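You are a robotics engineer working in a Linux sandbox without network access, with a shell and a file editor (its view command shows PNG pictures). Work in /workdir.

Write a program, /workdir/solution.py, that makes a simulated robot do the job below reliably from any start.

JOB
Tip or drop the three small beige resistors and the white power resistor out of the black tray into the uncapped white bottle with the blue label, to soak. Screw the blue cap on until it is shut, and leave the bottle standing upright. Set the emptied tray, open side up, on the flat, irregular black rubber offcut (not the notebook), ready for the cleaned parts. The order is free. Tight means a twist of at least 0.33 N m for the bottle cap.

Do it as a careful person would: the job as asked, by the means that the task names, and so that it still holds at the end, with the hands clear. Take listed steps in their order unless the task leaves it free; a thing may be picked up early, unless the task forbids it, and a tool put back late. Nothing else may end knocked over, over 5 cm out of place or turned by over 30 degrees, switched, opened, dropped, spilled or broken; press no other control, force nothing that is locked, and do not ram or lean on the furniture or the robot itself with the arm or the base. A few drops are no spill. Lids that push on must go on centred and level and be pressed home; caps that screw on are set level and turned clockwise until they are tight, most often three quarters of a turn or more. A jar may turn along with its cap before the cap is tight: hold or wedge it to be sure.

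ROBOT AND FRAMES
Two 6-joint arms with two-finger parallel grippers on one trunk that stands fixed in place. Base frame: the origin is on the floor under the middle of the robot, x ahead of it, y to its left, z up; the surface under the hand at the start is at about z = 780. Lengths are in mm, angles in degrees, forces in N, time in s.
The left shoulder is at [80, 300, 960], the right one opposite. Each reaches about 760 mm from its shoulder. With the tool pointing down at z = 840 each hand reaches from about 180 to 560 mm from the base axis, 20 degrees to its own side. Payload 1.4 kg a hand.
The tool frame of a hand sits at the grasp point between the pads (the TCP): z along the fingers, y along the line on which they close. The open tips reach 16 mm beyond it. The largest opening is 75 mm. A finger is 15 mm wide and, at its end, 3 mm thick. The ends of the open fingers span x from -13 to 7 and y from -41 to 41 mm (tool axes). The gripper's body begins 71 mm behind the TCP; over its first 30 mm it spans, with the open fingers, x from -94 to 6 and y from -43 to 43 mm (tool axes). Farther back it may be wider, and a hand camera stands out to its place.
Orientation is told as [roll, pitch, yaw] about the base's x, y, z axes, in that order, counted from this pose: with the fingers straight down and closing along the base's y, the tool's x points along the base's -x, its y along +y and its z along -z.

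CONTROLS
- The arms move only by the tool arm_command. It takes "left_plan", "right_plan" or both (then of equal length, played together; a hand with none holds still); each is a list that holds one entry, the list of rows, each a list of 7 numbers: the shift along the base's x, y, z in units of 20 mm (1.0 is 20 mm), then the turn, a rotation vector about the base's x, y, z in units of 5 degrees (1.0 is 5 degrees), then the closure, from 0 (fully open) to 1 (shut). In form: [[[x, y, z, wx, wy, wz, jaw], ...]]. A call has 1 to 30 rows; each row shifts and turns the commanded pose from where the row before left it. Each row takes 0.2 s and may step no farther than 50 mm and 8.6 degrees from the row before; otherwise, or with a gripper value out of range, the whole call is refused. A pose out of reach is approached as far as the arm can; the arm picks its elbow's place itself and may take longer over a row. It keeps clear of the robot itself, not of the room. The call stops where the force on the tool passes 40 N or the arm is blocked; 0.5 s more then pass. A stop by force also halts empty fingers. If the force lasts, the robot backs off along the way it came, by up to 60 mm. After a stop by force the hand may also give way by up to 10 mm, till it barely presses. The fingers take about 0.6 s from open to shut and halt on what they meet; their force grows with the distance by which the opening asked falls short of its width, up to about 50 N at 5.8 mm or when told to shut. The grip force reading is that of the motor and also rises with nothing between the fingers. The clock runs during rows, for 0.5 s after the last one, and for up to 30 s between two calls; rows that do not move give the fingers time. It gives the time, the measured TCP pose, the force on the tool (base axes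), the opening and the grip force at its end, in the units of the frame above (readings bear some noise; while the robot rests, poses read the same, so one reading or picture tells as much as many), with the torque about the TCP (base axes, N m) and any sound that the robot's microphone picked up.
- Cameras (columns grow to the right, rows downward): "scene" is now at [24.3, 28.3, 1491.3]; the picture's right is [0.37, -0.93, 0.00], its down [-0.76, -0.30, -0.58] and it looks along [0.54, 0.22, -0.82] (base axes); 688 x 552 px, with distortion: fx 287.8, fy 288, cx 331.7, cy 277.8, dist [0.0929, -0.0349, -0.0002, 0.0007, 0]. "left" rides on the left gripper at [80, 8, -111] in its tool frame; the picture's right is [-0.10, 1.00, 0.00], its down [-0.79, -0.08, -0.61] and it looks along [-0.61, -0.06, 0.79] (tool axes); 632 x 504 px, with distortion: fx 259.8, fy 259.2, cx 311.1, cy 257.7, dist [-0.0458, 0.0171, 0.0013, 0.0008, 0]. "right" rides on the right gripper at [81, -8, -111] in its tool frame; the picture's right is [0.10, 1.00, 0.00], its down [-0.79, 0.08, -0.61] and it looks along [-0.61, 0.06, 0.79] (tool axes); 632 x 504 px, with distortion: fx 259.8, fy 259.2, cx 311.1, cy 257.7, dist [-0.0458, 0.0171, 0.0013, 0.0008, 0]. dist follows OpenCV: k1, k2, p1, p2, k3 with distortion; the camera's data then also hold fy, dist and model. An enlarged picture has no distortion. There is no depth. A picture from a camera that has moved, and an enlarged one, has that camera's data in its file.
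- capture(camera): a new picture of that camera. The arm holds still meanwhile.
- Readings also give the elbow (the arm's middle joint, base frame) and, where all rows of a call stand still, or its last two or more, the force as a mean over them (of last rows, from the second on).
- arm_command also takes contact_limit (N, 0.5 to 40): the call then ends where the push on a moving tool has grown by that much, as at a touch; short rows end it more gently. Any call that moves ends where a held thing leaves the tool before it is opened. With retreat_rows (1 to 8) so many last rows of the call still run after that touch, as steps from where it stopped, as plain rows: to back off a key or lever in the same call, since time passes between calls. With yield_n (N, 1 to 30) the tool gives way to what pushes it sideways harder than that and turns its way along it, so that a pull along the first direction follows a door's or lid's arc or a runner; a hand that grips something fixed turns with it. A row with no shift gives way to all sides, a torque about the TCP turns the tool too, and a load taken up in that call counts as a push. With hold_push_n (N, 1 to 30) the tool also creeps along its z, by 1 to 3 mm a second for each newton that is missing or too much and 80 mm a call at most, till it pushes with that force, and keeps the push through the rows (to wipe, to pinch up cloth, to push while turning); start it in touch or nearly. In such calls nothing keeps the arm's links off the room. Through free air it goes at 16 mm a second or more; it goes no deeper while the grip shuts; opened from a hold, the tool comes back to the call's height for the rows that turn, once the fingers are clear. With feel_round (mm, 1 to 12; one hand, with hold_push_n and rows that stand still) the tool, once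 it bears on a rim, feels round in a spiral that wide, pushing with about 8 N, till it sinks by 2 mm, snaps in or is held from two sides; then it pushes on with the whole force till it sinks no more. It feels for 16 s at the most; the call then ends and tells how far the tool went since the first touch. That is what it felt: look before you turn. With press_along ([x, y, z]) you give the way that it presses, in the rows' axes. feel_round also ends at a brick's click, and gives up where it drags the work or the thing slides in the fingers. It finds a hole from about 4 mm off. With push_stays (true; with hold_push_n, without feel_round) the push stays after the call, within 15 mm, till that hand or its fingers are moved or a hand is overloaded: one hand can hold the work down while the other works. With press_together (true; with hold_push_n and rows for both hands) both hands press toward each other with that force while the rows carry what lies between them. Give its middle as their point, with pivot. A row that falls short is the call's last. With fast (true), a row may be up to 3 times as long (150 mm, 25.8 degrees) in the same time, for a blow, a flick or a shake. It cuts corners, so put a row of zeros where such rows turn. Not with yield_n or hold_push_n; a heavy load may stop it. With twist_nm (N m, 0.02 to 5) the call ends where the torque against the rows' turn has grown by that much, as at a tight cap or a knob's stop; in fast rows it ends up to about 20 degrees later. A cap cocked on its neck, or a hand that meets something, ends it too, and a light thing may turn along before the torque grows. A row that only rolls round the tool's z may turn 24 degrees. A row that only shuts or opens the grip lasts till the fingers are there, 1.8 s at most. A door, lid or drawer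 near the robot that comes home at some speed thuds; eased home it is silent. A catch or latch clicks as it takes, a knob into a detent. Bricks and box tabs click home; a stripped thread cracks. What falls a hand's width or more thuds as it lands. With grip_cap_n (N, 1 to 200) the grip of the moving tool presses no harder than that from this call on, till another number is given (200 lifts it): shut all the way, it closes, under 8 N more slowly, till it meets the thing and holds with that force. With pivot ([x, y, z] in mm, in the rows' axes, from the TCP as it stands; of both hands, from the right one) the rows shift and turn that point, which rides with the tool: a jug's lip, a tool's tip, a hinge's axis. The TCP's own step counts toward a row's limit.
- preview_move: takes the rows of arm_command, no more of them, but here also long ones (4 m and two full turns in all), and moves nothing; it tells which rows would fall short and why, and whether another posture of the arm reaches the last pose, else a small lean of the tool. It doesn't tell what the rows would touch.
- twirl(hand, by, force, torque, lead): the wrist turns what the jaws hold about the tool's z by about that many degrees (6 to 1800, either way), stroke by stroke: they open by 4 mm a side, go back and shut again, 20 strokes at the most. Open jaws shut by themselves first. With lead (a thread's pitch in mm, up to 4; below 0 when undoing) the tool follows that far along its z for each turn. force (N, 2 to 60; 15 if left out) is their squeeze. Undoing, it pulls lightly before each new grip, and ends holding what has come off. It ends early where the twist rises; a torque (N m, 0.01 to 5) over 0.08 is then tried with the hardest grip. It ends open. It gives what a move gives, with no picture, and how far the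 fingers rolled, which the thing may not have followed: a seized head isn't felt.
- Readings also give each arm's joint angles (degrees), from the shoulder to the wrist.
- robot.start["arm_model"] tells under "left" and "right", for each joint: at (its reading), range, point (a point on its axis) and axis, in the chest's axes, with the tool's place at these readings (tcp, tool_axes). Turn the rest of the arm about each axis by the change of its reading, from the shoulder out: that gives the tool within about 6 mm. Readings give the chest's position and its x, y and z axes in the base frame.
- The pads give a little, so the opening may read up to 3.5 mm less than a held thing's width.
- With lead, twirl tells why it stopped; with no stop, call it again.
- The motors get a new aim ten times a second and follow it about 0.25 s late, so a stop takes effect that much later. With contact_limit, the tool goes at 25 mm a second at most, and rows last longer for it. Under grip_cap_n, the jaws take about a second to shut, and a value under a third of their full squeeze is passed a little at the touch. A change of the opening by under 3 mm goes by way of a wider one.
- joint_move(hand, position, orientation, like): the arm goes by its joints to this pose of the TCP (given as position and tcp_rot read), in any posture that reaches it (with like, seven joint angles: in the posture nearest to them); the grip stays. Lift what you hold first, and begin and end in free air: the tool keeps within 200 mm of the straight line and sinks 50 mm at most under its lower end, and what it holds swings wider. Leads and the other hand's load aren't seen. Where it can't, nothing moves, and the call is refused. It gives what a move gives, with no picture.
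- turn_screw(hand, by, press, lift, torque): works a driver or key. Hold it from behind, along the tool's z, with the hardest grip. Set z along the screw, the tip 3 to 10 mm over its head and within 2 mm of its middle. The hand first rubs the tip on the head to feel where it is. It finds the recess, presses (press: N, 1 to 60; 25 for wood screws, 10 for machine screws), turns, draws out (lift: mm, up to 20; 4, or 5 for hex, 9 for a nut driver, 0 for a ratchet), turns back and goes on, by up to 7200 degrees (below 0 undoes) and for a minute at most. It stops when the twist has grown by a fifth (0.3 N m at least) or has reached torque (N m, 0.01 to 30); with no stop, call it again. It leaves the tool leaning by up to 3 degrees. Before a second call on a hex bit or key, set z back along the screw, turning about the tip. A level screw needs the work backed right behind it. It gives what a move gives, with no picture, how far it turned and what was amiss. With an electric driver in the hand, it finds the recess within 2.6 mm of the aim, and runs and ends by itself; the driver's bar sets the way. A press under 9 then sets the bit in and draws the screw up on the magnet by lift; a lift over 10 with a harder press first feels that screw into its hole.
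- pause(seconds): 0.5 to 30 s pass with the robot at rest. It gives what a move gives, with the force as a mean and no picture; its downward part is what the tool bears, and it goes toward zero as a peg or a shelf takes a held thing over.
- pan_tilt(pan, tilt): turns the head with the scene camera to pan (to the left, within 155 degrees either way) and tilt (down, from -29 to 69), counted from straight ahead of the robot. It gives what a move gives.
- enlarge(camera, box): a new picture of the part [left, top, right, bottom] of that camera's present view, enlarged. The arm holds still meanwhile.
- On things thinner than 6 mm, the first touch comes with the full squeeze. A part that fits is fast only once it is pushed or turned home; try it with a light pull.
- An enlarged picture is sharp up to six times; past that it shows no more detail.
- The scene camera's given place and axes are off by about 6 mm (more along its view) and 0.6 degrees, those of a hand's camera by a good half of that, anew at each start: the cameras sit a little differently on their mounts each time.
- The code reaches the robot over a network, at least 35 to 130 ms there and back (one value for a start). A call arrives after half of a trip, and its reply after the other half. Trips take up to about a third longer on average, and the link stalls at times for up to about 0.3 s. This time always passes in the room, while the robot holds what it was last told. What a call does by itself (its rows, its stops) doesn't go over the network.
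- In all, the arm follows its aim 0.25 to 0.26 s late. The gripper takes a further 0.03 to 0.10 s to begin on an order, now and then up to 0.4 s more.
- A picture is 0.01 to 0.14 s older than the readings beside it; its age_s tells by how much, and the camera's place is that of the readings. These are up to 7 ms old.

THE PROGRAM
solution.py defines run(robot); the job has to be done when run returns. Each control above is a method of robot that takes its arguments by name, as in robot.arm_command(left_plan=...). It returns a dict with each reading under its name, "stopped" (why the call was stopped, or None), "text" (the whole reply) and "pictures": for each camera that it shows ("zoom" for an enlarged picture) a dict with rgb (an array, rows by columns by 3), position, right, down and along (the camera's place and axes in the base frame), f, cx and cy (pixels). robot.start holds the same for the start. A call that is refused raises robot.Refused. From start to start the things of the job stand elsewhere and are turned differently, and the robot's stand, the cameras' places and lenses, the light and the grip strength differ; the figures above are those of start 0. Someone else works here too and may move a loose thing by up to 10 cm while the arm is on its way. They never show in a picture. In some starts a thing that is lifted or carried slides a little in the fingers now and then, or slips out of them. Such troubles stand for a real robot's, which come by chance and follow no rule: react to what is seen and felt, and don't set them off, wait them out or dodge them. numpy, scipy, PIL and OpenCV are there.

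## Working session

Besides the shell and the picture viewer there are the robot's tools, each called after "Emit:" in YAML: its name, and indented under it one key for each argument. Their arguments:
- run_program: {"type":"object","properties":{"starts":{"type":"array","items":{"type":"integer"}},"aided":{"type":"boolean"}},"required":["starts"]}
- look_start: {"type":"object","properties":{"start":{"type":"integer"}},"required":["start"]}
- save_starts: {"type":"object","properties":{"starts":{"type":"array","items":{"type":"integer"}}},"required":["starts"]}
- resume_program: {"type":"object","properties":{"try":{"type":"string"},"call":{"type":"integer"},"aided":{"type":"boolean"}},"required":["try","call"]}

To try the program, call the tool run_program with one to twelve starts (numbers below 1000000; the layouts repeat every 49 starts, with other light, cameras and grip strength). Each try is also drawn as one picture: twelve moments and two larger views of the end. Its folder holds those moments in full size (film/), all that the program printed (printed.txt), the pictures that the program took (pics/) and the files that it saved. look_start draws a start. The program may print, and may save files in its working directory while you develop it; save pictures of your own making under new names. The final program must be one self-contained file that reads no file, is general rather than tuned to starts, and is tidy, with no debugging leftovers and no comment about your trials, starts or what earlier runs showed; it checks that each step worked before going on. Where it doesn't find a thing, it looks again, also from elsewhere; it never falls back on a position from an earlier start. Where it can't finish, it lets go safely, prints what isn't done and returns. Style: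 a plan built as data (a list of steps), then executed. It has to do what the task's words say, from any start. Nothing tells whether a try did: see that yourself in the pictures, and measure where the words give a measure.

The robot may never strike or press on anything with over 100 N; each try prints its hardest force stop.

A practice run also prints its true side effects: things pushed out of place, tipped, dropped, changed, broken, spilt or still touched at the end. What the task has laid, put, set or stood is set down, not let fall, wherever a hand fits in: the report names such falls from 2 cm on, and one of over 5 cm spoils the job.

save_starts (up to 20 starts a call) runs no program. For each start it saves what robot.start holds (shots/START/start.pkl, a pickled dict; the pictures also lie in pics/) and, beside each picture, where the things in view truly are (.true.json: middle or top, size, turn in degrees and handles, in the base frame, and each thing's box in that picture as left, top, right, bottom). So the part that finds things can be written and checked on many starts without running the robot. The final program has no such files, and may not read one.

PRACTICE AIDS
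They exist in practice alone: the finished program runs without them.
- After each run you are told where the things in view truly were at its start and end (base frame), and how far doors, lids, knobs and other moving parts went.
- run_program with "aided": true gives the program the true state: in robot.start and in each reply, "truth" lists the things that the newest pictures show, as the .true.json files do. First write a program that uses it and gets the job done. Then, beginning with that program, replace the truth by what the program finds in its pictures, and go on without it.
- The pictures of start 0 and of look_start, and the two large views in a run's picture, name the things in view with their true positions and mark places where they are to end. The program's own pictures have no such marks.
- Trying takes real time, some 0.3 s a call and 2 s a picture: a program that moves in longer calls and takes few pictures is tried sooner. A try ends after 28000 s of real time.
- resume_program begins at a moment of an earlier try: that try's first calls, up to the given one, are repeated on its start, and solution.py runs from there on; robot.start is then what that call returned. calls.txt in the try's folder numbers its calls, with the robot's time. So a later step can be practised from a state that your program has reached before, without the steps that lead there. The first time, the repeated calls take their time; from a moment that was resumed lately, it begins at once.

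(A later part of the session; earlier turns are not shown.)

```bash
cd /workdir && cat src/40_arm.py src/50_cell.py
```

```text
# ---------------------------------------------------------------- the robot

FULL_OPENING = 75.0
TIP_Z = 16.0
PAD_MIDDLE = np.array([-2.5, 0.0, 11.0])
TIP_CORNER = np.array([5.2, 1.8, TIP_Z])  # a fingertip's foremost point in its camera; y counts from the pad
FINGER = np.array([[x, y, z] for z, xs, ys in [(16.6, (6, -10.5), (-0.3, 4.0)), (0, (8, -14), (-0.3, 9)),
                                               (-58, (9, -84), (-0.3, 31))] for x in xs for y in ys])
GRIPPER_BODY = np.array([[x, y, z] for x in (8, -96) for y in (-70, 70) for z in (-66, -101)])
FINGER_BALLS = np.array([[-3, 2, 9, 7], [-4, 3, -5, 10], [-8, 5, -22, 15], [-12, 12, -45, 20],
                         [-35, 8, -38, 16], [-62, 12, -60, 22], [-35, 12, -62, 22]], float)
HAND_BALLS = np.array([[-18, 25, -84, 27], [-18, -25, -84, 27], [-70, 25, -84, 27], [-70, -25, -84, 27],
                       [-48, 0, -120, 40], [-44, 0, -166, 42], [-90, 0, -166, 40],
                       [87, 0, -120, 19], [50, 0, -125, 14], [15, 0, -125, 14]], float)
FRICTION_LAG = np.array([0.15, 0.7, 0.5, 0.2, 0.2, 0.4])
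JOINT_SCATTER = 0.15
JOINT_CHOICES = np.array(list(np.ndindex(*[2] * 6)))[1:]


def eased(count, ramp):
    """Shares of a way at which the rows end, slower at both ends."""
    pace = np.minimum(ramp, np.minimum(np.arange(1, count + 1), np.arange(count, 0, -1)))
    return np.cumsum(pace) / pace.sum()


def balls_at(hand, q, opening):
    """Balls that fill the fingers (first), the hand and the arm: centres for each posture, and radii."""
    links = links_at(hand, np.atleast_2d(q))
    finger = FINGER_BALLS + [0, opening / 2, 0, 0]
    balls = np.vstack([finger, finger * [1, -1, 1, 1], HAND_BALLS])
    on_hand = links.p[:, None] + balls[:, :3] @ links.R.transpose(0, 2, 1)
    on_arm = np.stack([links.pitch + share * (links.elbow - links.pitch) for share in np.linspace(0, 1, 5)], 1)
    return np.concatenate([on_hand, on_arm], 1), np.r_[balls[:, 3], [55.0] * 5]


def gap_to_arm(points, hand, pose, opening):
    centres, radii = balls_at(hand, joints_for(hand, pose), opening)
    return (np.linalg.norm(points[..., None, :] - centres[0], axis=-1) - radii).min(-1)


def fingertip_in(view, tip):
    """The pixel of the dark finger's foremost point; the view and the tip are given in the tool's frame."""
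    grey = blur(view.rgb.mean(-1), 0.8)
    middle = view.project(tip)
    near = cv2.circle(np.zeros(grey.shape, np.uint8), middle.astype(int).tolist(), 75, 1, -1) > 0
    finger, behind = np.percentile(grey[near], [2, 50])
    if behind < 1.6 * finger + 15:
        return None
    pixels = max(blobs(near & (grey < (finger + behind) / 2), 1), key=len)[:, ::-1]
    rays = view.rays(pixels)
    lead = view.focal[0] * np.arctan2(rays[:, 0], rays[:, 2])
    apex = pixels[lead > lead.max() - 2].mean(0)
    pointed = 120 < np.sum(lead > lead.max() - 20) < 650
    return apex if pointed and np.linalg.norm(apex - middle) < 62 else None


class Rig:
    """The robot with its latest readings and its head camera."""

    def __init__(self, robot):
        self.robot = robot
        self.state = dict(robot.start)
        self.lenses = {name: View(picture) for name, picture in robot.start.get("pictures", {}).items()}

    def call(self, control, **arguments):
        try:
            reply = getattr(self.robot, control)(**arguments)
        except self.robot.Refused as refusal:
            raise Failed(f"{control} was refused: {refusal}") from refusal
        self.state.update(reply)
        return reply

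    def wait(self, seconds):
        return self.call("pause", seconds=seconds)

    def capture(self, camera):
        self.lenses[camera] = View(self.call("capture", camera=camera)["pictures"][camera])
        return self.lenses[camera]

    def enlarge(self, camera, pixels):
        """An enlarged picture that takes in these pixels of the camera's view."""
        size = self.lenses[camera].size
        low, high = np.clip([pixels.min(0), pixels.max(0)], 0, size)
        half = size / 2 * np.clip(((high - low) / size).max(), 1 / 6, 0.8)
        middle = np.clip((low + high) / 2, half, size - half)
        box = [int(edge) for edge in np.r_[middle - half, middle + half]]
        return View(self.call("enlarge", camera=camera, box=box)["pictures"]["zoom"])


class Arm:
    """One arm, moved in true poses; `aim` is its commanded pose as the robot itself reckons it."""

    def __init__(self, rig, name):
        self.rig, self.name = rig, name
        self.errors = ArmErrors(name)
        self.aim, self.aim_known = self.reading(), True
        self.opening = min(self.width(), FULL_OPENING)
        self.droop = np.zeros(6)
        self.mount = None
        self.load, self.taken_from, self.way_out = None, None, None

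    def reads(self, what):
        return np.array(self.rig.state[f"{self.name}_{what}"], float)

    def reading(self):
        turned = Rotation.from_euler("xyz", self.reads("tcp_rot"), degrees=True).as_matrix()
        return Pose(self.reads("position"), turned @ TOOL_DOWN)

    def pose(self):
        return self.errors.true(self.reading())

    def posture(self):
        return joints_for(self.name, self.aim)

    def angles(self):
        return joints_for(self.name, self.reading())

    def width(self):
        return float(self.reads("gripper_width"))

    def slack(self, *poses):
        """The least angle that any joint has left at these poses."""
        return min(joint_slack(self.errors.joints(pose, rounds=0)) for pose in poses)

    def play(self, aims, in_touch=False, **options):
        """Runs through the aims; tells why the robot stopped early, or None. Free moves show how the joints droop."""
        closure, rows = float(np.clip(1 - self.opening / FULL_OPENING, 0, 1)), []
        before, late_aim = self.angles(), joints_for(self.name, [self.aim, *aims][-5:][0])
        for aim in aims:
            row = self.aim.way_to(aim) / np.repeat([20, 5], 3)
            parts = int(max(np.linalg.norm(row[:3]) / 2.4, np.linalg.norm(row[3:]) / 1.68)) + 1
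            rows += [[*(row / parts).tolist(), closure]] * parts
            self.aim = aim
        for first in range(0, len(rows), 30):
            reply = self.rig.call("arm_command", **{f"{self.name}_plan": [rows[first:first + 30]]}, **options)
            why = reply["stopped"] or ("it fell short" if "out of reach" in reply["text"] else None)
            if why:
                self.aim, self.aim_known = self.reading(), False
                return why
        sense = np.sign(self.posture() - late_aim)
        moved = ((self.angles() - before) * sense > 0.2) & (not in_touch)
        if moved.any() and not self.aim_known:
            self.aim, self.aim_known = pose_at(self.name, self.angles() + self.droop + moved * sense * FRICTION_LAG), True
        droop = np.clip(self.posture() - self.angles() - sense * FRICTION_LAG, -1.5, 1.5)
        self.droop += 0.6 * (droop - self.droop) * moved
        return None

    def must_play(self, aims, **options):
        why = self.play(aims, **options)
        if why:
            raise Failed(f"the {self.name} hand was stopped: {why}")

    def aims_for(self, poses):
        """Aims that take the tool through true poses: each moving joint is led by its lag."""
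        aim, at, aims = self.posture(), self.angles(), []
        for q in map(self.errors.joints, poses):
            moving = abs(q - at) > 0.15
            aim, at = np.where(moving, q + self.droop + np.sign(q - at) * FRICTION_LAG, aim), np.where(moving, q, at)
            aims.append(pose_at(self.name, aim))
        return aims

    def go(self, pose, step=12.0, **options):
        """Moves in a straight line and slows down at its end."""
        start = self.pose()
        way = start.way_to(pose)
        count = int(max(np.linalg.norm(way[:3]), 3 * np.linalg.norm(way[3:])) / step) + 3
        if self.slack(pose) < 1.5:
            raise Failed(f"the {self.name} arm does not reach {pose.p.round()}")
        self.must_play(self.aims_for([start.part_way(pose, share) for share in eased(count, 3)]), **options)
        note("   go", self.pose().way_to(pose))

    def sweep(self, postures, step=36.0):
        """Moves through joint postures, easing in and out."""
        corners = [self.posture(), *postures]
        q = np.vstack([np.linspace(a, b, 40) for a, b in zip(corners, corners[1:])])
        links = links_at(self.name, q)
        rows = np.max([np.linalg.norm(np.diff(links.p, axis=0), axis=1) / step,
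                       np.linalg.norm(turn_between(links.R[:-1], links.R[1:]), axis=1) / 7.5,
                       abs(np.diff(q, axis=0)).max(1) / 8.0], 0)
        along = np.r_[0, np.cumsum(rows + 1e-9)]
        marks = eased(int(along[-1]) + 5, 5) * along[-1]
        self.must_play([pose_at(self.name, at) for at in np.array([np.interp(marks, along, j) for j in q.T]).T])

    def settle(self, pose, across=0.7, height=0.7, tries=6):
        """Trims the tool onto a pose. Every joint that moves adds scatter, so it moves only those that pay."""
        weights = 1 / np.array([across, across, height, 1.2, 1.2, 1.2])
        for _ in range(tries):
            way = self.pose().way_to(pose) * weights
            note("   settle", way / weights)
            if np.linalg.norm(way) < 1.2:
                return True
            q = self.angles()
            levers = np.array([pose_at(self.name, q).way_to(pose_at(self.name, q + one)) for one in np.eye(6)]) * weights
            trims = np.array([np.linalg.pinv((levers * moving[:, None]).T) @ way * moving for moving in JOINT_CHOICES])
            left = ((trims @ levers - way) ** 2).sum(1) + JOINT_CHOICES @ ((JOINT_SCATTER * levers) ** 2).sum(1)
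            trim = trims[left.argmin()]
            sense = np.sign(trim)
            slack = (0.8 * FRICTION_LAG - sense * (self.posture() - self.droop - q)).clip(0, 2 * FRICTION_LAG)
            self.must_play([pose_at(self.name, self.posture() + 0.9 * trim + sense * slack)])
        return np.linalg.norm(self.pose().way_to(pose) * weights) < 1.2

    def jaws(self, opening, **options):
        self.opening = opening
        self.play([self.aim], in_touch=True, **options)

    def withdraw(self):
        """Lets go and leaves the place of work the way it came."""
        if self.way_out:
            opening, shift = self.way_out
            self.jaws(opening)
            self.load = None
            self.must_play(self.aims_for([self.pose().moved(share * shift) for share in eased(8, 4)]))
            self.way_out = None

    def seen(self, view):
        """A picture of this hand's camera, put at its true pose and with the gripper marked."""
        on_tool = view.placed(self.mount)
        finger = FINGER + [0, self.width() / 2, 0]
        parts = [hull_mask(view.rgb.shape, on_tool.project(part)) for part in (finger, finger * [1, -1, 1], GRIPPER_BODY)]
        on_tool.covered = np.any(parts, 0).astype(np.uint8)
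        return on_tool.placed(self.pose() @ self.mount)

    def close_up(self, points):
        lens = self.rig.lenses[self.name].placed(self.pose() @ self.mount)
        return self.seen(self.rig.enlarge(self.name, lens.project(points)))

    def gauge(self, shape, guess, doubt):
        """Where a thing stands as seen from this hand, whatever the errors of the arm."""
        self.rig.wait(0.8)
        view = self.close_up(surroundings(shape, guess, 5 + doubt))
        if self.load:
            view.covered |= hull_mask(view.rgb.shape, view.project(surroundings(self.load.shape, self.load_pose(), 1.5)))
        fit = best_fit(view, shape, guess, [doubt] * 3 + [0.7, 0.7, 0 if shape.is_round else 3])
        note("   gauge", shape.name, guess.way_to(fit.pose), fit.support)
        keep(shape.name, view, fit=fit.pose, support=fit.support)
        if fit.support < shape.least_support:
            raise Failed(f"the {self.name} camera does not see the {shape.name} where it was")
        return fit.pose

    def load_pose(self):
        return self.pose() @ self.load.pose

    def check_load(self):
        """Looks how the held thing now sits in the fingers; tells whether it was seen there."""
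        shape, held = self.load
        view = self.close_up(surroundings(shape, self.load_pose(), 12)).placed(self.mount)
        fit = best_fit(view, shape, held, [4, 0.7, 4, 0.7, 8, 0.7], PAD_MIDDLE)
        note("   in hand", self.width(), fit.pose.p, held.way_to(fit.pose), fit.support)
        keep("held", view, fit=fit.pose, support=fit.support, shape=shape.name)
        if fit.support > shape.least_support:
            self.load = Thing(shape, fit.pose)
        return fit.support > shape.least_support

    def find_fingertips(self, stated):
        """The camera's mount that puts both fingertips where it sees them, or None against a dark background."""
        tips = (TIP_CORNER + [0, self.width() / 2, 0]) * [[1, -1, 1], [1, 1, 1]]
        view = self.rig.enlarge(self.name, self.rig.lenses[self.name].placed(stated).project(tips * [1, 1.5, 1])).placed(stated)
        keep("tips", view, hand=self.name, width=self.width())
        found = [fingertip_in(view, tip) for tip in tips]
        if any(pixel is None for pixel in found):
            return None

        def mount(u):
            return stated.moved(6.0 * u[:3], 0.35 * u[3:])

        fit = least_squares(lambda u: np.r_[(view.placed(mount(u)).project(tips) - found).ravel() / 0.5, u], np.zeros(6))
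        note("tips", self.name, fit.x, fit.cost)
        return mount(fit.x) if fit.cost < 12 else None
# ---------------------------------------------------------------- looking and getting about

HEAD = dict(pan=-10, tilt=60)
TILES = [(200, -500), (430, -330), (430, 0), (430, 330), (660, -330), (660, 0), (660, 330)]
WORK_MIDDLE = np.array([450.0, 0.0, BENCH_Z])
TUCKED = np.array([0.0, 0.0, 85.0, 60.0, 90.0, 0.0])
PARKED = np.array([-95.0, -10.0, 90.0, 40.0, 90.0, 0.0])
FACING_WALL = np.array([0.0, -10.0, 90.0, 30.0, 90.0, 0.0])


def swung(posture, swing):
    return np.r_[swing, posture[1:]]


class Cell:
    """The robot at its bench: what it knows of the things there, and how it sees and moves among them."""

    def __init__(self, robot):
        self.rig = Rig(robot)
        self.arms = {name: Arm(self.rig, name) for name in SIDE}
        self.bench = None
        self.head_error = 0.0
        self.shapes = {"tray": TRAY, "bottle": BOTTLE, "cap": CAP}
        self.places = {}

    def other(self, arm):
        return self.arms["left" if arm.name == "right" else "right"]

    def nearest_arms(self, point):
        return sorted(self.arms.values(), key=lambda arm: apart(arm_base(arm.name), point))

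    def clearance(self, arm, postures):
        """The room that the arm has left at each posture: to the low things, the bottle and the other arm."""
        centres, radii = balls_at(arm.name, postures, arm.width())
        other = self.other(arm)
        gaps = [centres[..., 2] - BENCH_Z - TRAY_HEIGHT - 15, gap_to_arm(centres, other.name, other.pose(), other.width())]
        if "bottle" in self.places:
            gaps.append(BOTTLE.gap(self.places["bottle"].local(centres)))
        return (np.min(gaps, 0) - radii).min(1)

    def route(self, arm, goal):
        """Postures that lead to the goal with room to spare; tries ever wider detours."""
        start, draw = arm.posture(), np.random.default_rng(1)
        best, least = None, np.inf
        for k in range(250):
            size = min(k / 60, 1.5)
            detours = size * (draw.normal(size=(2, 6)) * [8, 12, 12, 15, 5, 10] + [0, -16, 0, 8, 0, 0])
            corners = [start, start + detours[0], goal + detours[1], goal]
            q = np.vstack([np.linspace(a, b, n) for a, b, n in zip(corners, corners[1:], (10, 40, 10))])
            if k and min(map(joint_slack, corners[1:3])) < 3:
                continue
            q += arm.errors.joint_errors(q, arm.errors.values)
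            room = self.clearance(arm, q)
            gone = np.r_[0, np.cumsum(np.linalg.norm(np.diff(links_at(arm.name, q).p, axis=0), axis=1))]
            wanted = np.minimum(35, np.minimum(room[0] + 0.2 * gone, room[-1] + 0.2 * (gone[-1] - gone)) - 3)
            if (wanted - room).max() < least:
                best, least = corners[1:], (wanted - room).max()
            if least <= 0:
                break
        note("   route", arm.name, k, least, goal)
        if least > 12:
            raise Failed(f"the {arm.name} arm has no free way to where it is needed")
        return best

    def travel(self, arm, pose, step=36.0):
        goal = arm.errors.joints(pose)
        if joint_slack(goal) < 0.5:
            raise Failed(f"the {arm.name} arm does not reach {pose.p.round()}")
        arm.sweep(self.route(arm, goal), step)

    def park(self, arm):
        if abs(arm.posture() - PARKED).max() > 5:
            arm.sweep([*self.route(arm, swung(TUCKED, arm.posture()[0])), PARKED])

    def park_both(self):
        for arm in self.arms.values():
            self.park(arm)

    def wide_view(self, camera):
        """A camera's whole view at its true pose; a hand's camera also teaches the arm its errors."""
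        if camera == "scene":
            view = self.rig.capture(camera)
            return keep("scene", view.placed(view.pose.raised(-self.head_error)))
        arm = self.arms[camera]
        self.rig.wait(0.8)
        view = arm.seen(self.rig.capture(camera))
        fixed = self.bench.fix(view, 25, [[0, 0, 0]]) if arm.errors.samples else None
        fixed = fixed or self.bench.fix(view, 65, [swing * UP for swing in (0, 3.5, -3.5, 7, -7)])
        if fixed:
            note("   fix", camera, arm.pose().way_to(fixed.pose @ arm.mount.inverse()))
            arm.errors.learn(arm.reading(), fixed.pose @ arm.mount.inverse())
        else:
            note("   NO FIX")
        return keep("wide", fixed or view, tool=arm.pose(), reading=arm.reading(), hand=camera, fixed=bool(fixed))

    def close_view(self, camera, points):
        if camera != "scene":
            return self.arms[camera].close_up(points)
        lens = self.rig.lenses[camera]
        view = self.rig.enlarge(camera, lens.placed(lens.pose.raised(-self.head_error)).project(points))
        return view.placed(view.pose.raised(-self.head_error))

    def examine(self, camera, shape, guess, doubt, free_height=0.5):
        """The pose of a thing that rests within about `doubt` mm of the guess, or None."""
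        view = self.close_view(camera, surroundings(shape, guess, 8 + doubt))
        best = best_fit(view, shape, guess, [doubt, doubt, free_height, 0.2, 0.2, 0 if shape.is_round else 5])
        note("   examine", camera, shape.name, guess.way_to(best.pose), best.support)
        keep(shape.name, view, fit=best.pose, support=best.support, camera=camera)
        return best.pose if best.support > shape.least_support else None

    def spot(self, camera, name, free_height=1.0):
        """Seeks a thing in all of a camera's present view, and notes its place."""
        view, pose = self.wide_view(camera), None
        if name == "offcut":
            pose = offcut_in(view, self.bench, self.places.get("tray"))
        else:
            guesses = [guess for guess in GUESSES[name](view) if self.bench.read(self.bench.near_top, guess.p)]
            last = self.places.get(name, self.places.get("bottle", Pose(WORK_MIDDLE)))
            for guess in sorted(guesses, key=lambda each: apart(each.p, last.p))[:5]:
                pose = pose or self.examine(camera, self.shapes[name], guess, 12, free_height)
        if pose:
            self.places[name] = pose
        return pose

    def lookouts(self, arm, target):
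        """High poses from which a hand's camera sees the target and the bench around it."""
        base = arm_base(arm.name)
        heading = bearing(target - base)
        return [Pose(base + radius * toward(heading + aside) + 40 * UP, tool(heading + turned, lean))
                for radius, aside, turned, lean in [(390, 0, 0, 15), (430, -18, 25, 25), (430, 18, -25, 25)]]

    def find(self, name):
        """Looks for a thing from the head, then from both hands."""
        self.park_both()
        pose = self.spot("scene", name)
        target = self.places.get(name, self.places.get("bottle", Pose(WORK_MIDDLE))).p
        for arm in self.nearest_arms(target):
            for lookout in self.lookouts(arm, target):
                if pose is None:
                    self.travel(arm, lookout)
                    pose = self.spot(arm.name, name)
            self.park(arm)
        if pose is None:
            raise Failed(f"the {name} is not to be seen")
        note("found", name, pose)
        return pose

    def look_at(self, arm, shape, guess, doubt):
        self.wide_view(arm.name)
        pose = self.examine(arm.name, shape, guess, doubt)
        if pose is None:
            raise Failed(f"the {shape.name} is no longer seen where it was")
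        return pose

    def clear_the_view(self):
        self.rig.call("pan_tilt", **HEAD)
        for arm in self.arms.values():
            arm.go(arm.pose().raised(95))
            arm.sweep([swung(TUCKED, arm.posture()[0]), PARKED])

    def bench_tiles(self):
        return [keep("map", self.close_view("scene", [x, y, BENCH_Z] + rounded_box(140, 185, 0, 1))) for x, y in TILES]

    def map_bench(self):
        """Maps the bench; the tray's known size tells how far the head camera's height is off."""
        self.wide_view("scene")
        tiles = self.bench_tiles()
        self.bench = Bench(tiles)
        tray = self.spot("scene", "tray", free_height=20)
        if tray:
            error = tray.p[2] - BENCH_Z
            self.head_error, self.places["tray"] = self.head_error + error, tray.raised(-error)
            self.bench = Bench([tile.placed(tile.pose.raised(-error)) for tile in tiles])
        self.spot("scene", "bottle")

    def calibrate(self, name):
        """Finds where the hand's camera sits against its fingers, and a first measure of the arm's errors."""
        arm, mounts = self.arms[name], []
        for swing in (-45, -20, 0, 20, -70, -95):
            arm.sweep([swung(FACING_WALL, swing)])
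            self.rig.wait(0.8)
            mount = arm.find_fingertips(arm.reading().inverse() @ self.rig.capture(name).pose)
            if mount and any(np.linalg.norm(mount.local(TIP_CORNER) - each.local(TIP_CORNER)) < 0.8 for each in mounts):
                arm.mount = mount
                break
            mounts += [mount] if mount else []
        else:
            raise Failed(f"the {name} camera does not make out its fingertips")
        target = min([each.p for each in self.places.values()] or [WORK_MIDDLE], key=lambda p: apart(p, arm_base(name)))
        for lookout in self.lookouts(arm, target):
            self.travel(arm, lookout)
            self.wide_view(name)
        self.park(arm)
        if not arm.errors.samples:
            raise Failed(f"the {name} camera does not recognise the bench")
```

```bash
cd /workdir && cat src/55_handling.py src/58_bottle.py src/60_resistors.py
```

```text
# ---------------------------------------------------------------- taking, carrying and setting down

Hold = namedtuple("Hold", "grips width opening depth squeeze lift")
HEADINGS = np.arange(0, 360, 15)


def pinch(point, heading, lean, depth):
    """The tool's pose with its pads centred on a point and their lowest corner this deep below it."""
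    R = tool(heading, lean)
    along = TIP_Z + (depth + (TIP_CORNER[0] - PAD_MIDDLE[0]) * R[2, 0]) / R[2, 2]
    return Pose(point - R @ [PAD_MIDDLE[0], 0, along], R)


def round_grips(height, leans, depth):
    return [pinch(height * UP, heading, lean, depth) for heading in HEADINGS for lean in leans]


def wall_grips():
    x, y = TRAY_HALF - TRAY_WALL / 2
    walls = [([along, side * y], 0) for along in (-48, -24, 0, 24, 48) for side in (-1, 1)] + [([-x, 0], 90), ([x, 0], 90)]
    return [pinch([*at, TRAY_FLOOR + 7], heading + flip, lean, 5.0)
            for at, heading in walls for flip in (0, 180) for lean in (0, 15, 28, 40)]


def upright_grips(kind):
    """Grips across a lying resistor that leave enough of it sticking out on the camera's side."""
    off_middle = max(18.5 - kind.body / 2, 0.5)
    return [pinch(off_middle * toward(heading), heading, 0, kind.side / 2 - 2) for heading in (0, 180)]


def resistor_hold(kind):
    grips = [Pose([0, 0, abs(tilt) / 15], about(0, tilt)) @ pinch(np.zeros(3), heading, lean, kind.side / 2 - 2)
             for heading in (0, 180) for lean in (0, 20, 35) for tilt in (-25, -12, 0, 12, 25)]
    return Hold(grips, kind.side, kind.side + 11, 8, 40, 18)


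HOLDS = {
    TRAY: Hold(wall_grips(), TRAY_WALL, 17, 11, 200, 16),
    CAP: Hold(round_grips(CAP_HEIGHT / 2, (0, 10, 20, 30, 40), 5.3), 2 * CAP_RADIUS, 46, 14, 40, 18),
    BOTTLE: Hold(round_grips(Bottle.HEIGHT - 7, (15, 30, 45, 55), 8.5), 2 * Bottle.NECK, 44, 17, 40, 9),
    CAPPED_BOTTLE: Hold(round_grips(Bottle.HEIGHT - 4, (15, 30, 45, 55), 9.0), 2 * CAP_RADIUS, 46, 18, 40, 9),
    SMALL_RESISTOR: resistor_hold(SMALL_RESISTOR),
    POWER_RESISTOR: resistor_hold(POWER_RESISTOR),
}


def ease(arm, poses, opening, bottle):
    """The lesser of the joints' slack (degrees) and the room to the bottle (mm) at these poses and over them."""
    poses = [pose.raised(height) for pose in poses for height in (0, 45)]
    slack = arm.slack(*poses)
    if slack < 0 or bottle is None:
        return slack
    centres, radii = balls_at(arm.name, [joints_for(arm.name, pose) for pose in poses], opening)
    return min(slack, (BOTTLE.gap(bottle.local(centres)) - radii).min())


def finger_room(grip, opening, resistors):
    """How far the open fingertips stay from these resistors."""
    tips = grip.at([[x, side * (opening / 2 + y), 12] for x in (-10, -2, 6) for y in (-4, 4) for side in (-1, 1)])
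    gaps = [np.linalg.norm((abs(pose.local(tips)[:, :2]) - [kind.length / 2, kind.side / 2]).clip(0), axis=1).min()
            for kind, pose in resistors]
    return min(gaps, default=np.inf)


def lean_of(pose):
    return angle_between(pose.R[:, 2], -UP)


def take(cell, arm, thing, grip):
    """Comes down on a thing, looking twice on the way, and shuts on it; `grip` is the tool's pose on the thing."""
    (shape, pose), hold = thing, HOLDS[thing.shape]
    arm.jaws(hold.opening)
    cell.travel(arm, (pose @ grip).raised(hold.depth + 35))
    pose = cell.look_at(arm, shape, pose, 10)
    arm.way_out = hold.opening, 40 * UP
    arm.go((pose @ grip).raised(hold.depth + 6))
    arm.settle((pose @ grip).raised(hold.depth + 6), 1.5, 2.0, tries=3)
    pose = cell.look_at(arm, shape, pose, 4)
    arm.settle((pose @ grip).raised(hold.depth + 6), 1.0, 2.0, tries=3)
    arm.go((pose @ grip).raised(1.0), step=5)
    if arm.pose().p[2] - (pose @ grip).p[2] < 4.5:
        arm.settle(pose @ grip, 1.0, 0.8, tries=3)
    if np.linalg.norm(arm.pose().p - (pose @ grip).p) > 3.5:
        raise Failed(f"the fingers did not get down beside the {shape.name}")
    arm.jaws(0, grip_cap_n=hold.squeeze)
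    cell.rig.wait(0.5)
    note("gripped", shape.name, arm.width(), arm.reads("grip_force"), arm.pose().way_to(pose @ grip))
    if not is_holding(arm, shape):
        raise Failed(f"the fingers shut to {arm.width():.1f} mm instead of holding the {shape.name}")
    held = arm.pose().inverse() @ pose
    held.p[1] = grip.inverse().p[1]
    arm.load, arm.taken_from = Thing(shape, held), pose


def is_holding(arm, shape):
    width = HOLDS[shape].width
    return max(width - 3.5, 0.4) < arm.width() < width + 3


def lower_and_release(arm, pose):
    arm.go(pose.raised(4), step=6)
    arm.settle(pose.raised(4), 2.0, 1.5, tries=2)
    arm.go(pose.raised(-0.5), step=3, in_touch=True)
    arm.withdraw()


def put_back(cell, arm):
    """Sets a held thing down: on the spot if it is carried low, else where it was taken."""
    pose, origin = arm.pose(), arm.taken_from @ arm.load.pose.inverse()
    if pose.p[2] - origin.p[2] < 25:
        origin = pose.raised(origin.p[2] - pose.p[2])
    else:
        arm.go(pose.raised(20))
        cell.travel(arm, origin.raised(35), step=25)
    lower_and_release(arm, origin)


def carry(cell, thing, goals, resistors=()):
    """Takes a thing, carries it low and straight to the handiest of the goals, and sets it down."""
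    (shape, pose), hold = thing, HOLDS[thing.shape]
    bottle = None if shape.name == "bottle" else cell.places.get("bottle")
    choices = []
    for arm, grip in product(cell.arms.values(), hold.grips):
        if arm.slack(pose @ grip) > 5 and finger_room(pose @ grip, hold.opening, resistors) > 6:
            for goal in goals:
                way = [pose.part_way(goal, share) @ grip for share in np.linspace(0, 1, 5)]
                margin = ease(arm, way, hold.opening, bottle)
                effort = 0.15 * lean_of(grip) + 0.08 * np.linalg.norm(grip.p[:2]) + 0.01 * abs(pose.way_to(goal)[5])
                choices += [(min(margin, 20) - effort, arm, grip, goal)] * bool(margin > 5)
    if not choices:
        return False
    _, arm, grip, goal = max(choices, key=lambda choice: choice[0])
    note("CARRY", shape.name, _, arm.name, grip, goal)
    take(cell, arm, thing, grip)
    lifted = arm.pose().raised(hold.lift)
    arm.go(lifted, step=5)
    arm.settle(lifted, 4.0, 2.0, tries=2)
    arm.check_load()
    start = arm.load_pose()
    way = start.way_to(goal.raised(hold.lift))
    shares = eased(int(max(np.linalg.norm(way[:3]) / 12, abs(way[5]) / 5)) + 5, 4)
    arm.must_play(arm.aims_for([start.part_way(goal.raised(hold.lift), share) @ arm.load.pose.inverse() for share in shares]))
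    cell.wide_view(arm.name)
    arm.check_load()
    arm.settle(goal.raised(hold.lift) @ arm.load.pose.inverse(), 2.0, 2.0, tries=2)
    tnote(shape.name)
    lower_and_release(arm, goal @ arm.load.pose.inverse())
    tnote(shape.name, "bag")
    if shape.name in cell.places:
        cell.places[shape.name] = goal
    return True


def free_spots(cell, thing):
    """Poses on bare wood, nearest first, to which a thing can be carried low and straight."""
    shape, pose = thing
    view = keep("ground", cell.close_view("scene", pose.p + rounded_box(330, 330, 0, 1)))
    bare = morph(Bench([view]).wood, cv2.MORPH_CLOSE, 3) | cell.bench.behind(view, surroundings(shape, pose, 14))
    bare &= cell.bench.top
    for name in cell.shapes.keys() & cell.places.keys() - {shape.name}:
        bare &= ~cell.bench.patch(cell.places[name].at(cell.shapes[name].corners))
    room = cv2.distanceTransform(bare.astype(np.uint8), cv2.DIST_L2, 3)
    rim = silhouette(shape.corners, 1e4 * UP, 10, ANY).points
    foot = np.vstack([rim * share for share in (1, 0.7, 0.3)])

    def crowding(place, margin):
        return np.mean(cell.bench.read(room, place.at(foot)) < margin)

    shifts = level_grid([-300, -300], [51, 51], 0, 12).reshape(-1, 3)
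    moves = product(shifts, [0] if shape.is_round else range(-90, 91, 30))
    for shift, yaw in sorted(moves, key=lambda move: np.linalg.norm(move[0]) + 0.6 * abs(move[1])):
        goal = Pose(pose.p + shift, about(2, pose.yaw + yaw))
        if crowding(goal, 12) == 0:
            on_the_way = max(crowding(pose.part_way(goal, share), 5) for share in np.linspace(0, 1, 10))
            if isinstance(shape, Resistor) or on_the_way <= crowding(pose, 5):
                yield goal


def relocate(cell, thing, suits, resistors=()):
    """Carries a thing to the nearest free spot that suits."""
    goals = islice(filter(suits, free_spots(cell, thing)), 40)
    if not any(carry(cell, thing, [goal], resistors) for goal in goals):
        raise Failed(f"there is no better place within reach for the {thing.shape.name}")


def line_up(arm, bottle, target, tolerance, load_in_view=True):
    """Looks and trims till the held thing is where `target` puts it over the bottle; gives the bottle as last seen."""
    arm.go(target(bottle), step=7)
    for _ in range(7):
        bottle = arm.gauge(BOTTLE, bottle, 5)
        if load_in_view and not arm.check_load():
            raise Failed(f"the {arm.load.shape.name} is not seen between the fingers")
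        off = arm.pose().way_to(target(bottle))
        note("   off", off); compare(arm, bottle)
        if np.linalg.norm(off[:2]) < tolerance and abs(off[2]) < 3:
            return bottle
        arm.settle(target(bottle), 0.6, 1.5)
    raise Failed(f"the {arm.load.shape.name} does not come to rest over the bottle's mouth")


# ---------------------------------------------------------------- the bottle's place

def reach_margin(hand, point, nearest, farthest):
    radius = apart(point, arm_base(hand))
    return min(radius - nearest, farthest - radius)


def bottle_margin(cell, bottle):
    """By how many mm the bottle's place suits the work of both hands and keeps off the other things."""
    pairs = [min(reach_margin(holder, bottle.p, 470, 700), reach_margin(turner, bottle.p, 270, 490))
             for holder, turner in (("left", "right"), ("right", "left"))]
    margins = [max(pairs)]
    for name, distance in (("cap", 95), ("tray", 190)):
        if name in cell.places:
            margins.append(apart(cell.places[name].p, bottle.p) - distance)
    return min(*margins, margin_to_offcut(cell, bottle))


def margin_to_offcut(cell, bottle):
    out = abs(cell.places["offcut"].local(bottle.p)[:2]) - TRAY_HALF
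    return np.linalg.norm(out.clip(0)) - Bottle.RADIUS - 25


def handy_bottle(cell):
    """Finds the bottle; where it stands badly for the work, moves it first."""
    bottle = cell.find("bottle")
    if bottle_margin(cell, bottle) < 0:
        relocate(cell, Thing(cell.shapes["bottle"], bottle), lambda goal: bottle_margin(cell, goal) > 25)
        bottle = cell.find("bottle")
    return bottle


# ---------------------------------------------------------------- the resistors

RESISTOR_COUNT = 4


def stray_resistors(cell):
    """Resistors that lie on the bench where there were none when it was mapped."""
    change = Bench(cell.bench_tiles()).tint - cell.bench.tint
    change -= blur(change.clip(-0.1, 0.1), 25)
    changed = (np.linalg.norm(change, axis=-1) > 0.09) & cell.bench.top
    head = cell.wide_view("scene")
    for name in cell.shapes.keys() & cell.places.keys():
        changed &= ~cell.bench.behind(head, surroundings(cell.shapes[name], cell.places[name], 3))
    keep("change", change=change, changed=changed)
    found = []
    for cells in blobs(morph(morph(changed, cv2.MORPH_CLOSE, 2), cv2.MORPH_OPEN, 3), 120, 1800)[:6]:
        grid = level_grid(Bench.LOW + cells.mean(0).round() - 45, [91, 91], BENCH_Z + RESISTOR_TOP)
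        view = keep("stray", cell.close_view("scene", grid.reshape(-1, 3)))
        found += resistors_among(view, grid, cell.bench.read(changed, view.on_level(view.project(grid), BENCH_Z)))
    return found


def loose_resistors(cell):
    """The resistors in the tray; once it is empty, those beside it."""
    tray = cell.find("tray")
    found = resistors_in(keep("res", cell.close_view("scene", surroundings(TRAY, tray, 10))), tray)
    return found or stray_resistors(cell)


def pick_choices(cell, resistor, others):
    """Arms and upright grips that can take a resistor to the bottle, each with its ease and its fingers' room."""
    (kind, pose), bottle = resistor, cell.places["bottle"]
    opening = HOLDS[kind].opening
    return [(ease(arm, [pose @ grip], opening, bottle), finger_room(pose @ grip, opening, others), arm, grip)
            for arm, grip in product(cell.arms.values(), upright_grips(kind))
            if reach_margin(arm.name, bottle.p, 380, 730) > 0 and reach_margin(arm.name, pose.p, 220, 600) > 0]


def can_pick(cell, resistors, least):
    return all(any(choice[0] > least for choice in pick_choices(cell, each, [])) for each in resistors)


def bring_within_reach(cell, resistors):
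    """Moves the tray, or a resistor that lies beside it, to where a hand can pick."""
    tray, stray = cell.places["tray"], resistors[0]
    if (abs(tray.local(stray.pose.p)[:2]) > TRAY_HALF).any():
        relocate(cell, stray, lambda goal: can_pick(cell, [Thing(stray.shape, goal)], 14))
        return

    def suits(goal):
        return can_pick(cell, [Thing(kind, goal @ tray.inverse() @ pose) for kind, pose in resistors], 14)

    relocate(cell, Thing(TRAY, tray), suits, resistors)


def over_mouth(arm, heading, height, bottle):
    """The tool's pose that holds its resistor upright with the body's lower end this high over the mouth."""
    kind, held = arm.load
    axis = held.R[:, 0] * np.sign(held.R[0, 0])
    R = bottle.R @ tool(heading - bottle.yaw, 90) @ about(1, np.degrees(np.arctan2(axis[2], axis[0])))
    return Pose(bottle.at((Bottle.HEIGHT + height) * UP) - R @ (held.p + axis * kind.body / 2), R)


def drop_into_bottle(cell, arm):
    bottle = cell.spot("scene", "bottle") or cell.places["bottle"]
    radial = bearing(bottle.p - arm_base(arm.name))
    heading = radial + max((0, 15, -15, 30, -30, 45, -45),
                           key=lambda aside: min(arm.slack(over_mouth(arm, radial + aside, 15, bottle)), 15))
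    waiting = over_mouth(arm, heading, 35, bottle)
    back = toward(bearing(arm.pose().p - bottle.p))
    for distance in (150, 40):
        if arm.slack(waiting.moved(distance * back)) > 3:
            cell.travel(arm, waiting.moved(distance * back), step=25)
    bottle = arm.gauge(BOTTLE, bottle, 14)
    for _ in range(3):
        bottle = line_up(arm, bottle, partial(over_mouth, arm, heading, 15), 2.5)
        bottle = line_up(arm, bottle, partial(over_mouth, arm, heading, 3), 1.0, load_in_view=False)
        arm.go(over_mouth(arm, heading, -5.5, bottle), step=4, in_touch=True)
        bottle = arm.gauge(BOTTLE, bottle, 4)
        off = arm.pose().way_to(over_mouth(arm, heading, -5.5, bottle))
        note("off in", off, arm.width()); compare(arm, bottle)
        if off[2] > -2.5 and np.linalg.norm(off[:2]) < 3.5:
            arm.withdraw()
            return
    raise Failed(f"the {arm.load.shape.name} does not go into the bottle's mouth")


def soak_next_resistor(cell):
    """Drops one more resistor into the bottle, or makes it possible to."""
    handy_bottle(cell)
    resistors = cell.loose
    choices = [(min(margin, 15) + 4 * min(room, 4), resistor, arm, grip) for resistor in resistors
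               for margin, room, arm, grip in pick_choices(cell, resistor, [each for each in resistors if each is not resistor])
               if margin > 7]
    if not can_pick(cell, resistors, 7):
        bring_within_reach(cell, sorted(resistors, key=lambda each: can_pick(cell, [each], 7)))
        return
    _, resistor, arm, grip = max(choices, key=lambda choice: choice[0])
    take(cell, arm, resistor, grip)
    arm.go(arm.pose().raised(30), step=8)
    if not arm.check_load():
        raise Failed(f"the {resistor.shape.name} is not seen between the fingers")
    drop_into_bottle(cell, arm)
    cell.soaking += 1


def resistors_are_soaking(cell):
    cell.loose = loose_resistors(cell)
    note("LOOSE", cell.loose, cell.soaking)
    return not cell.loose
```

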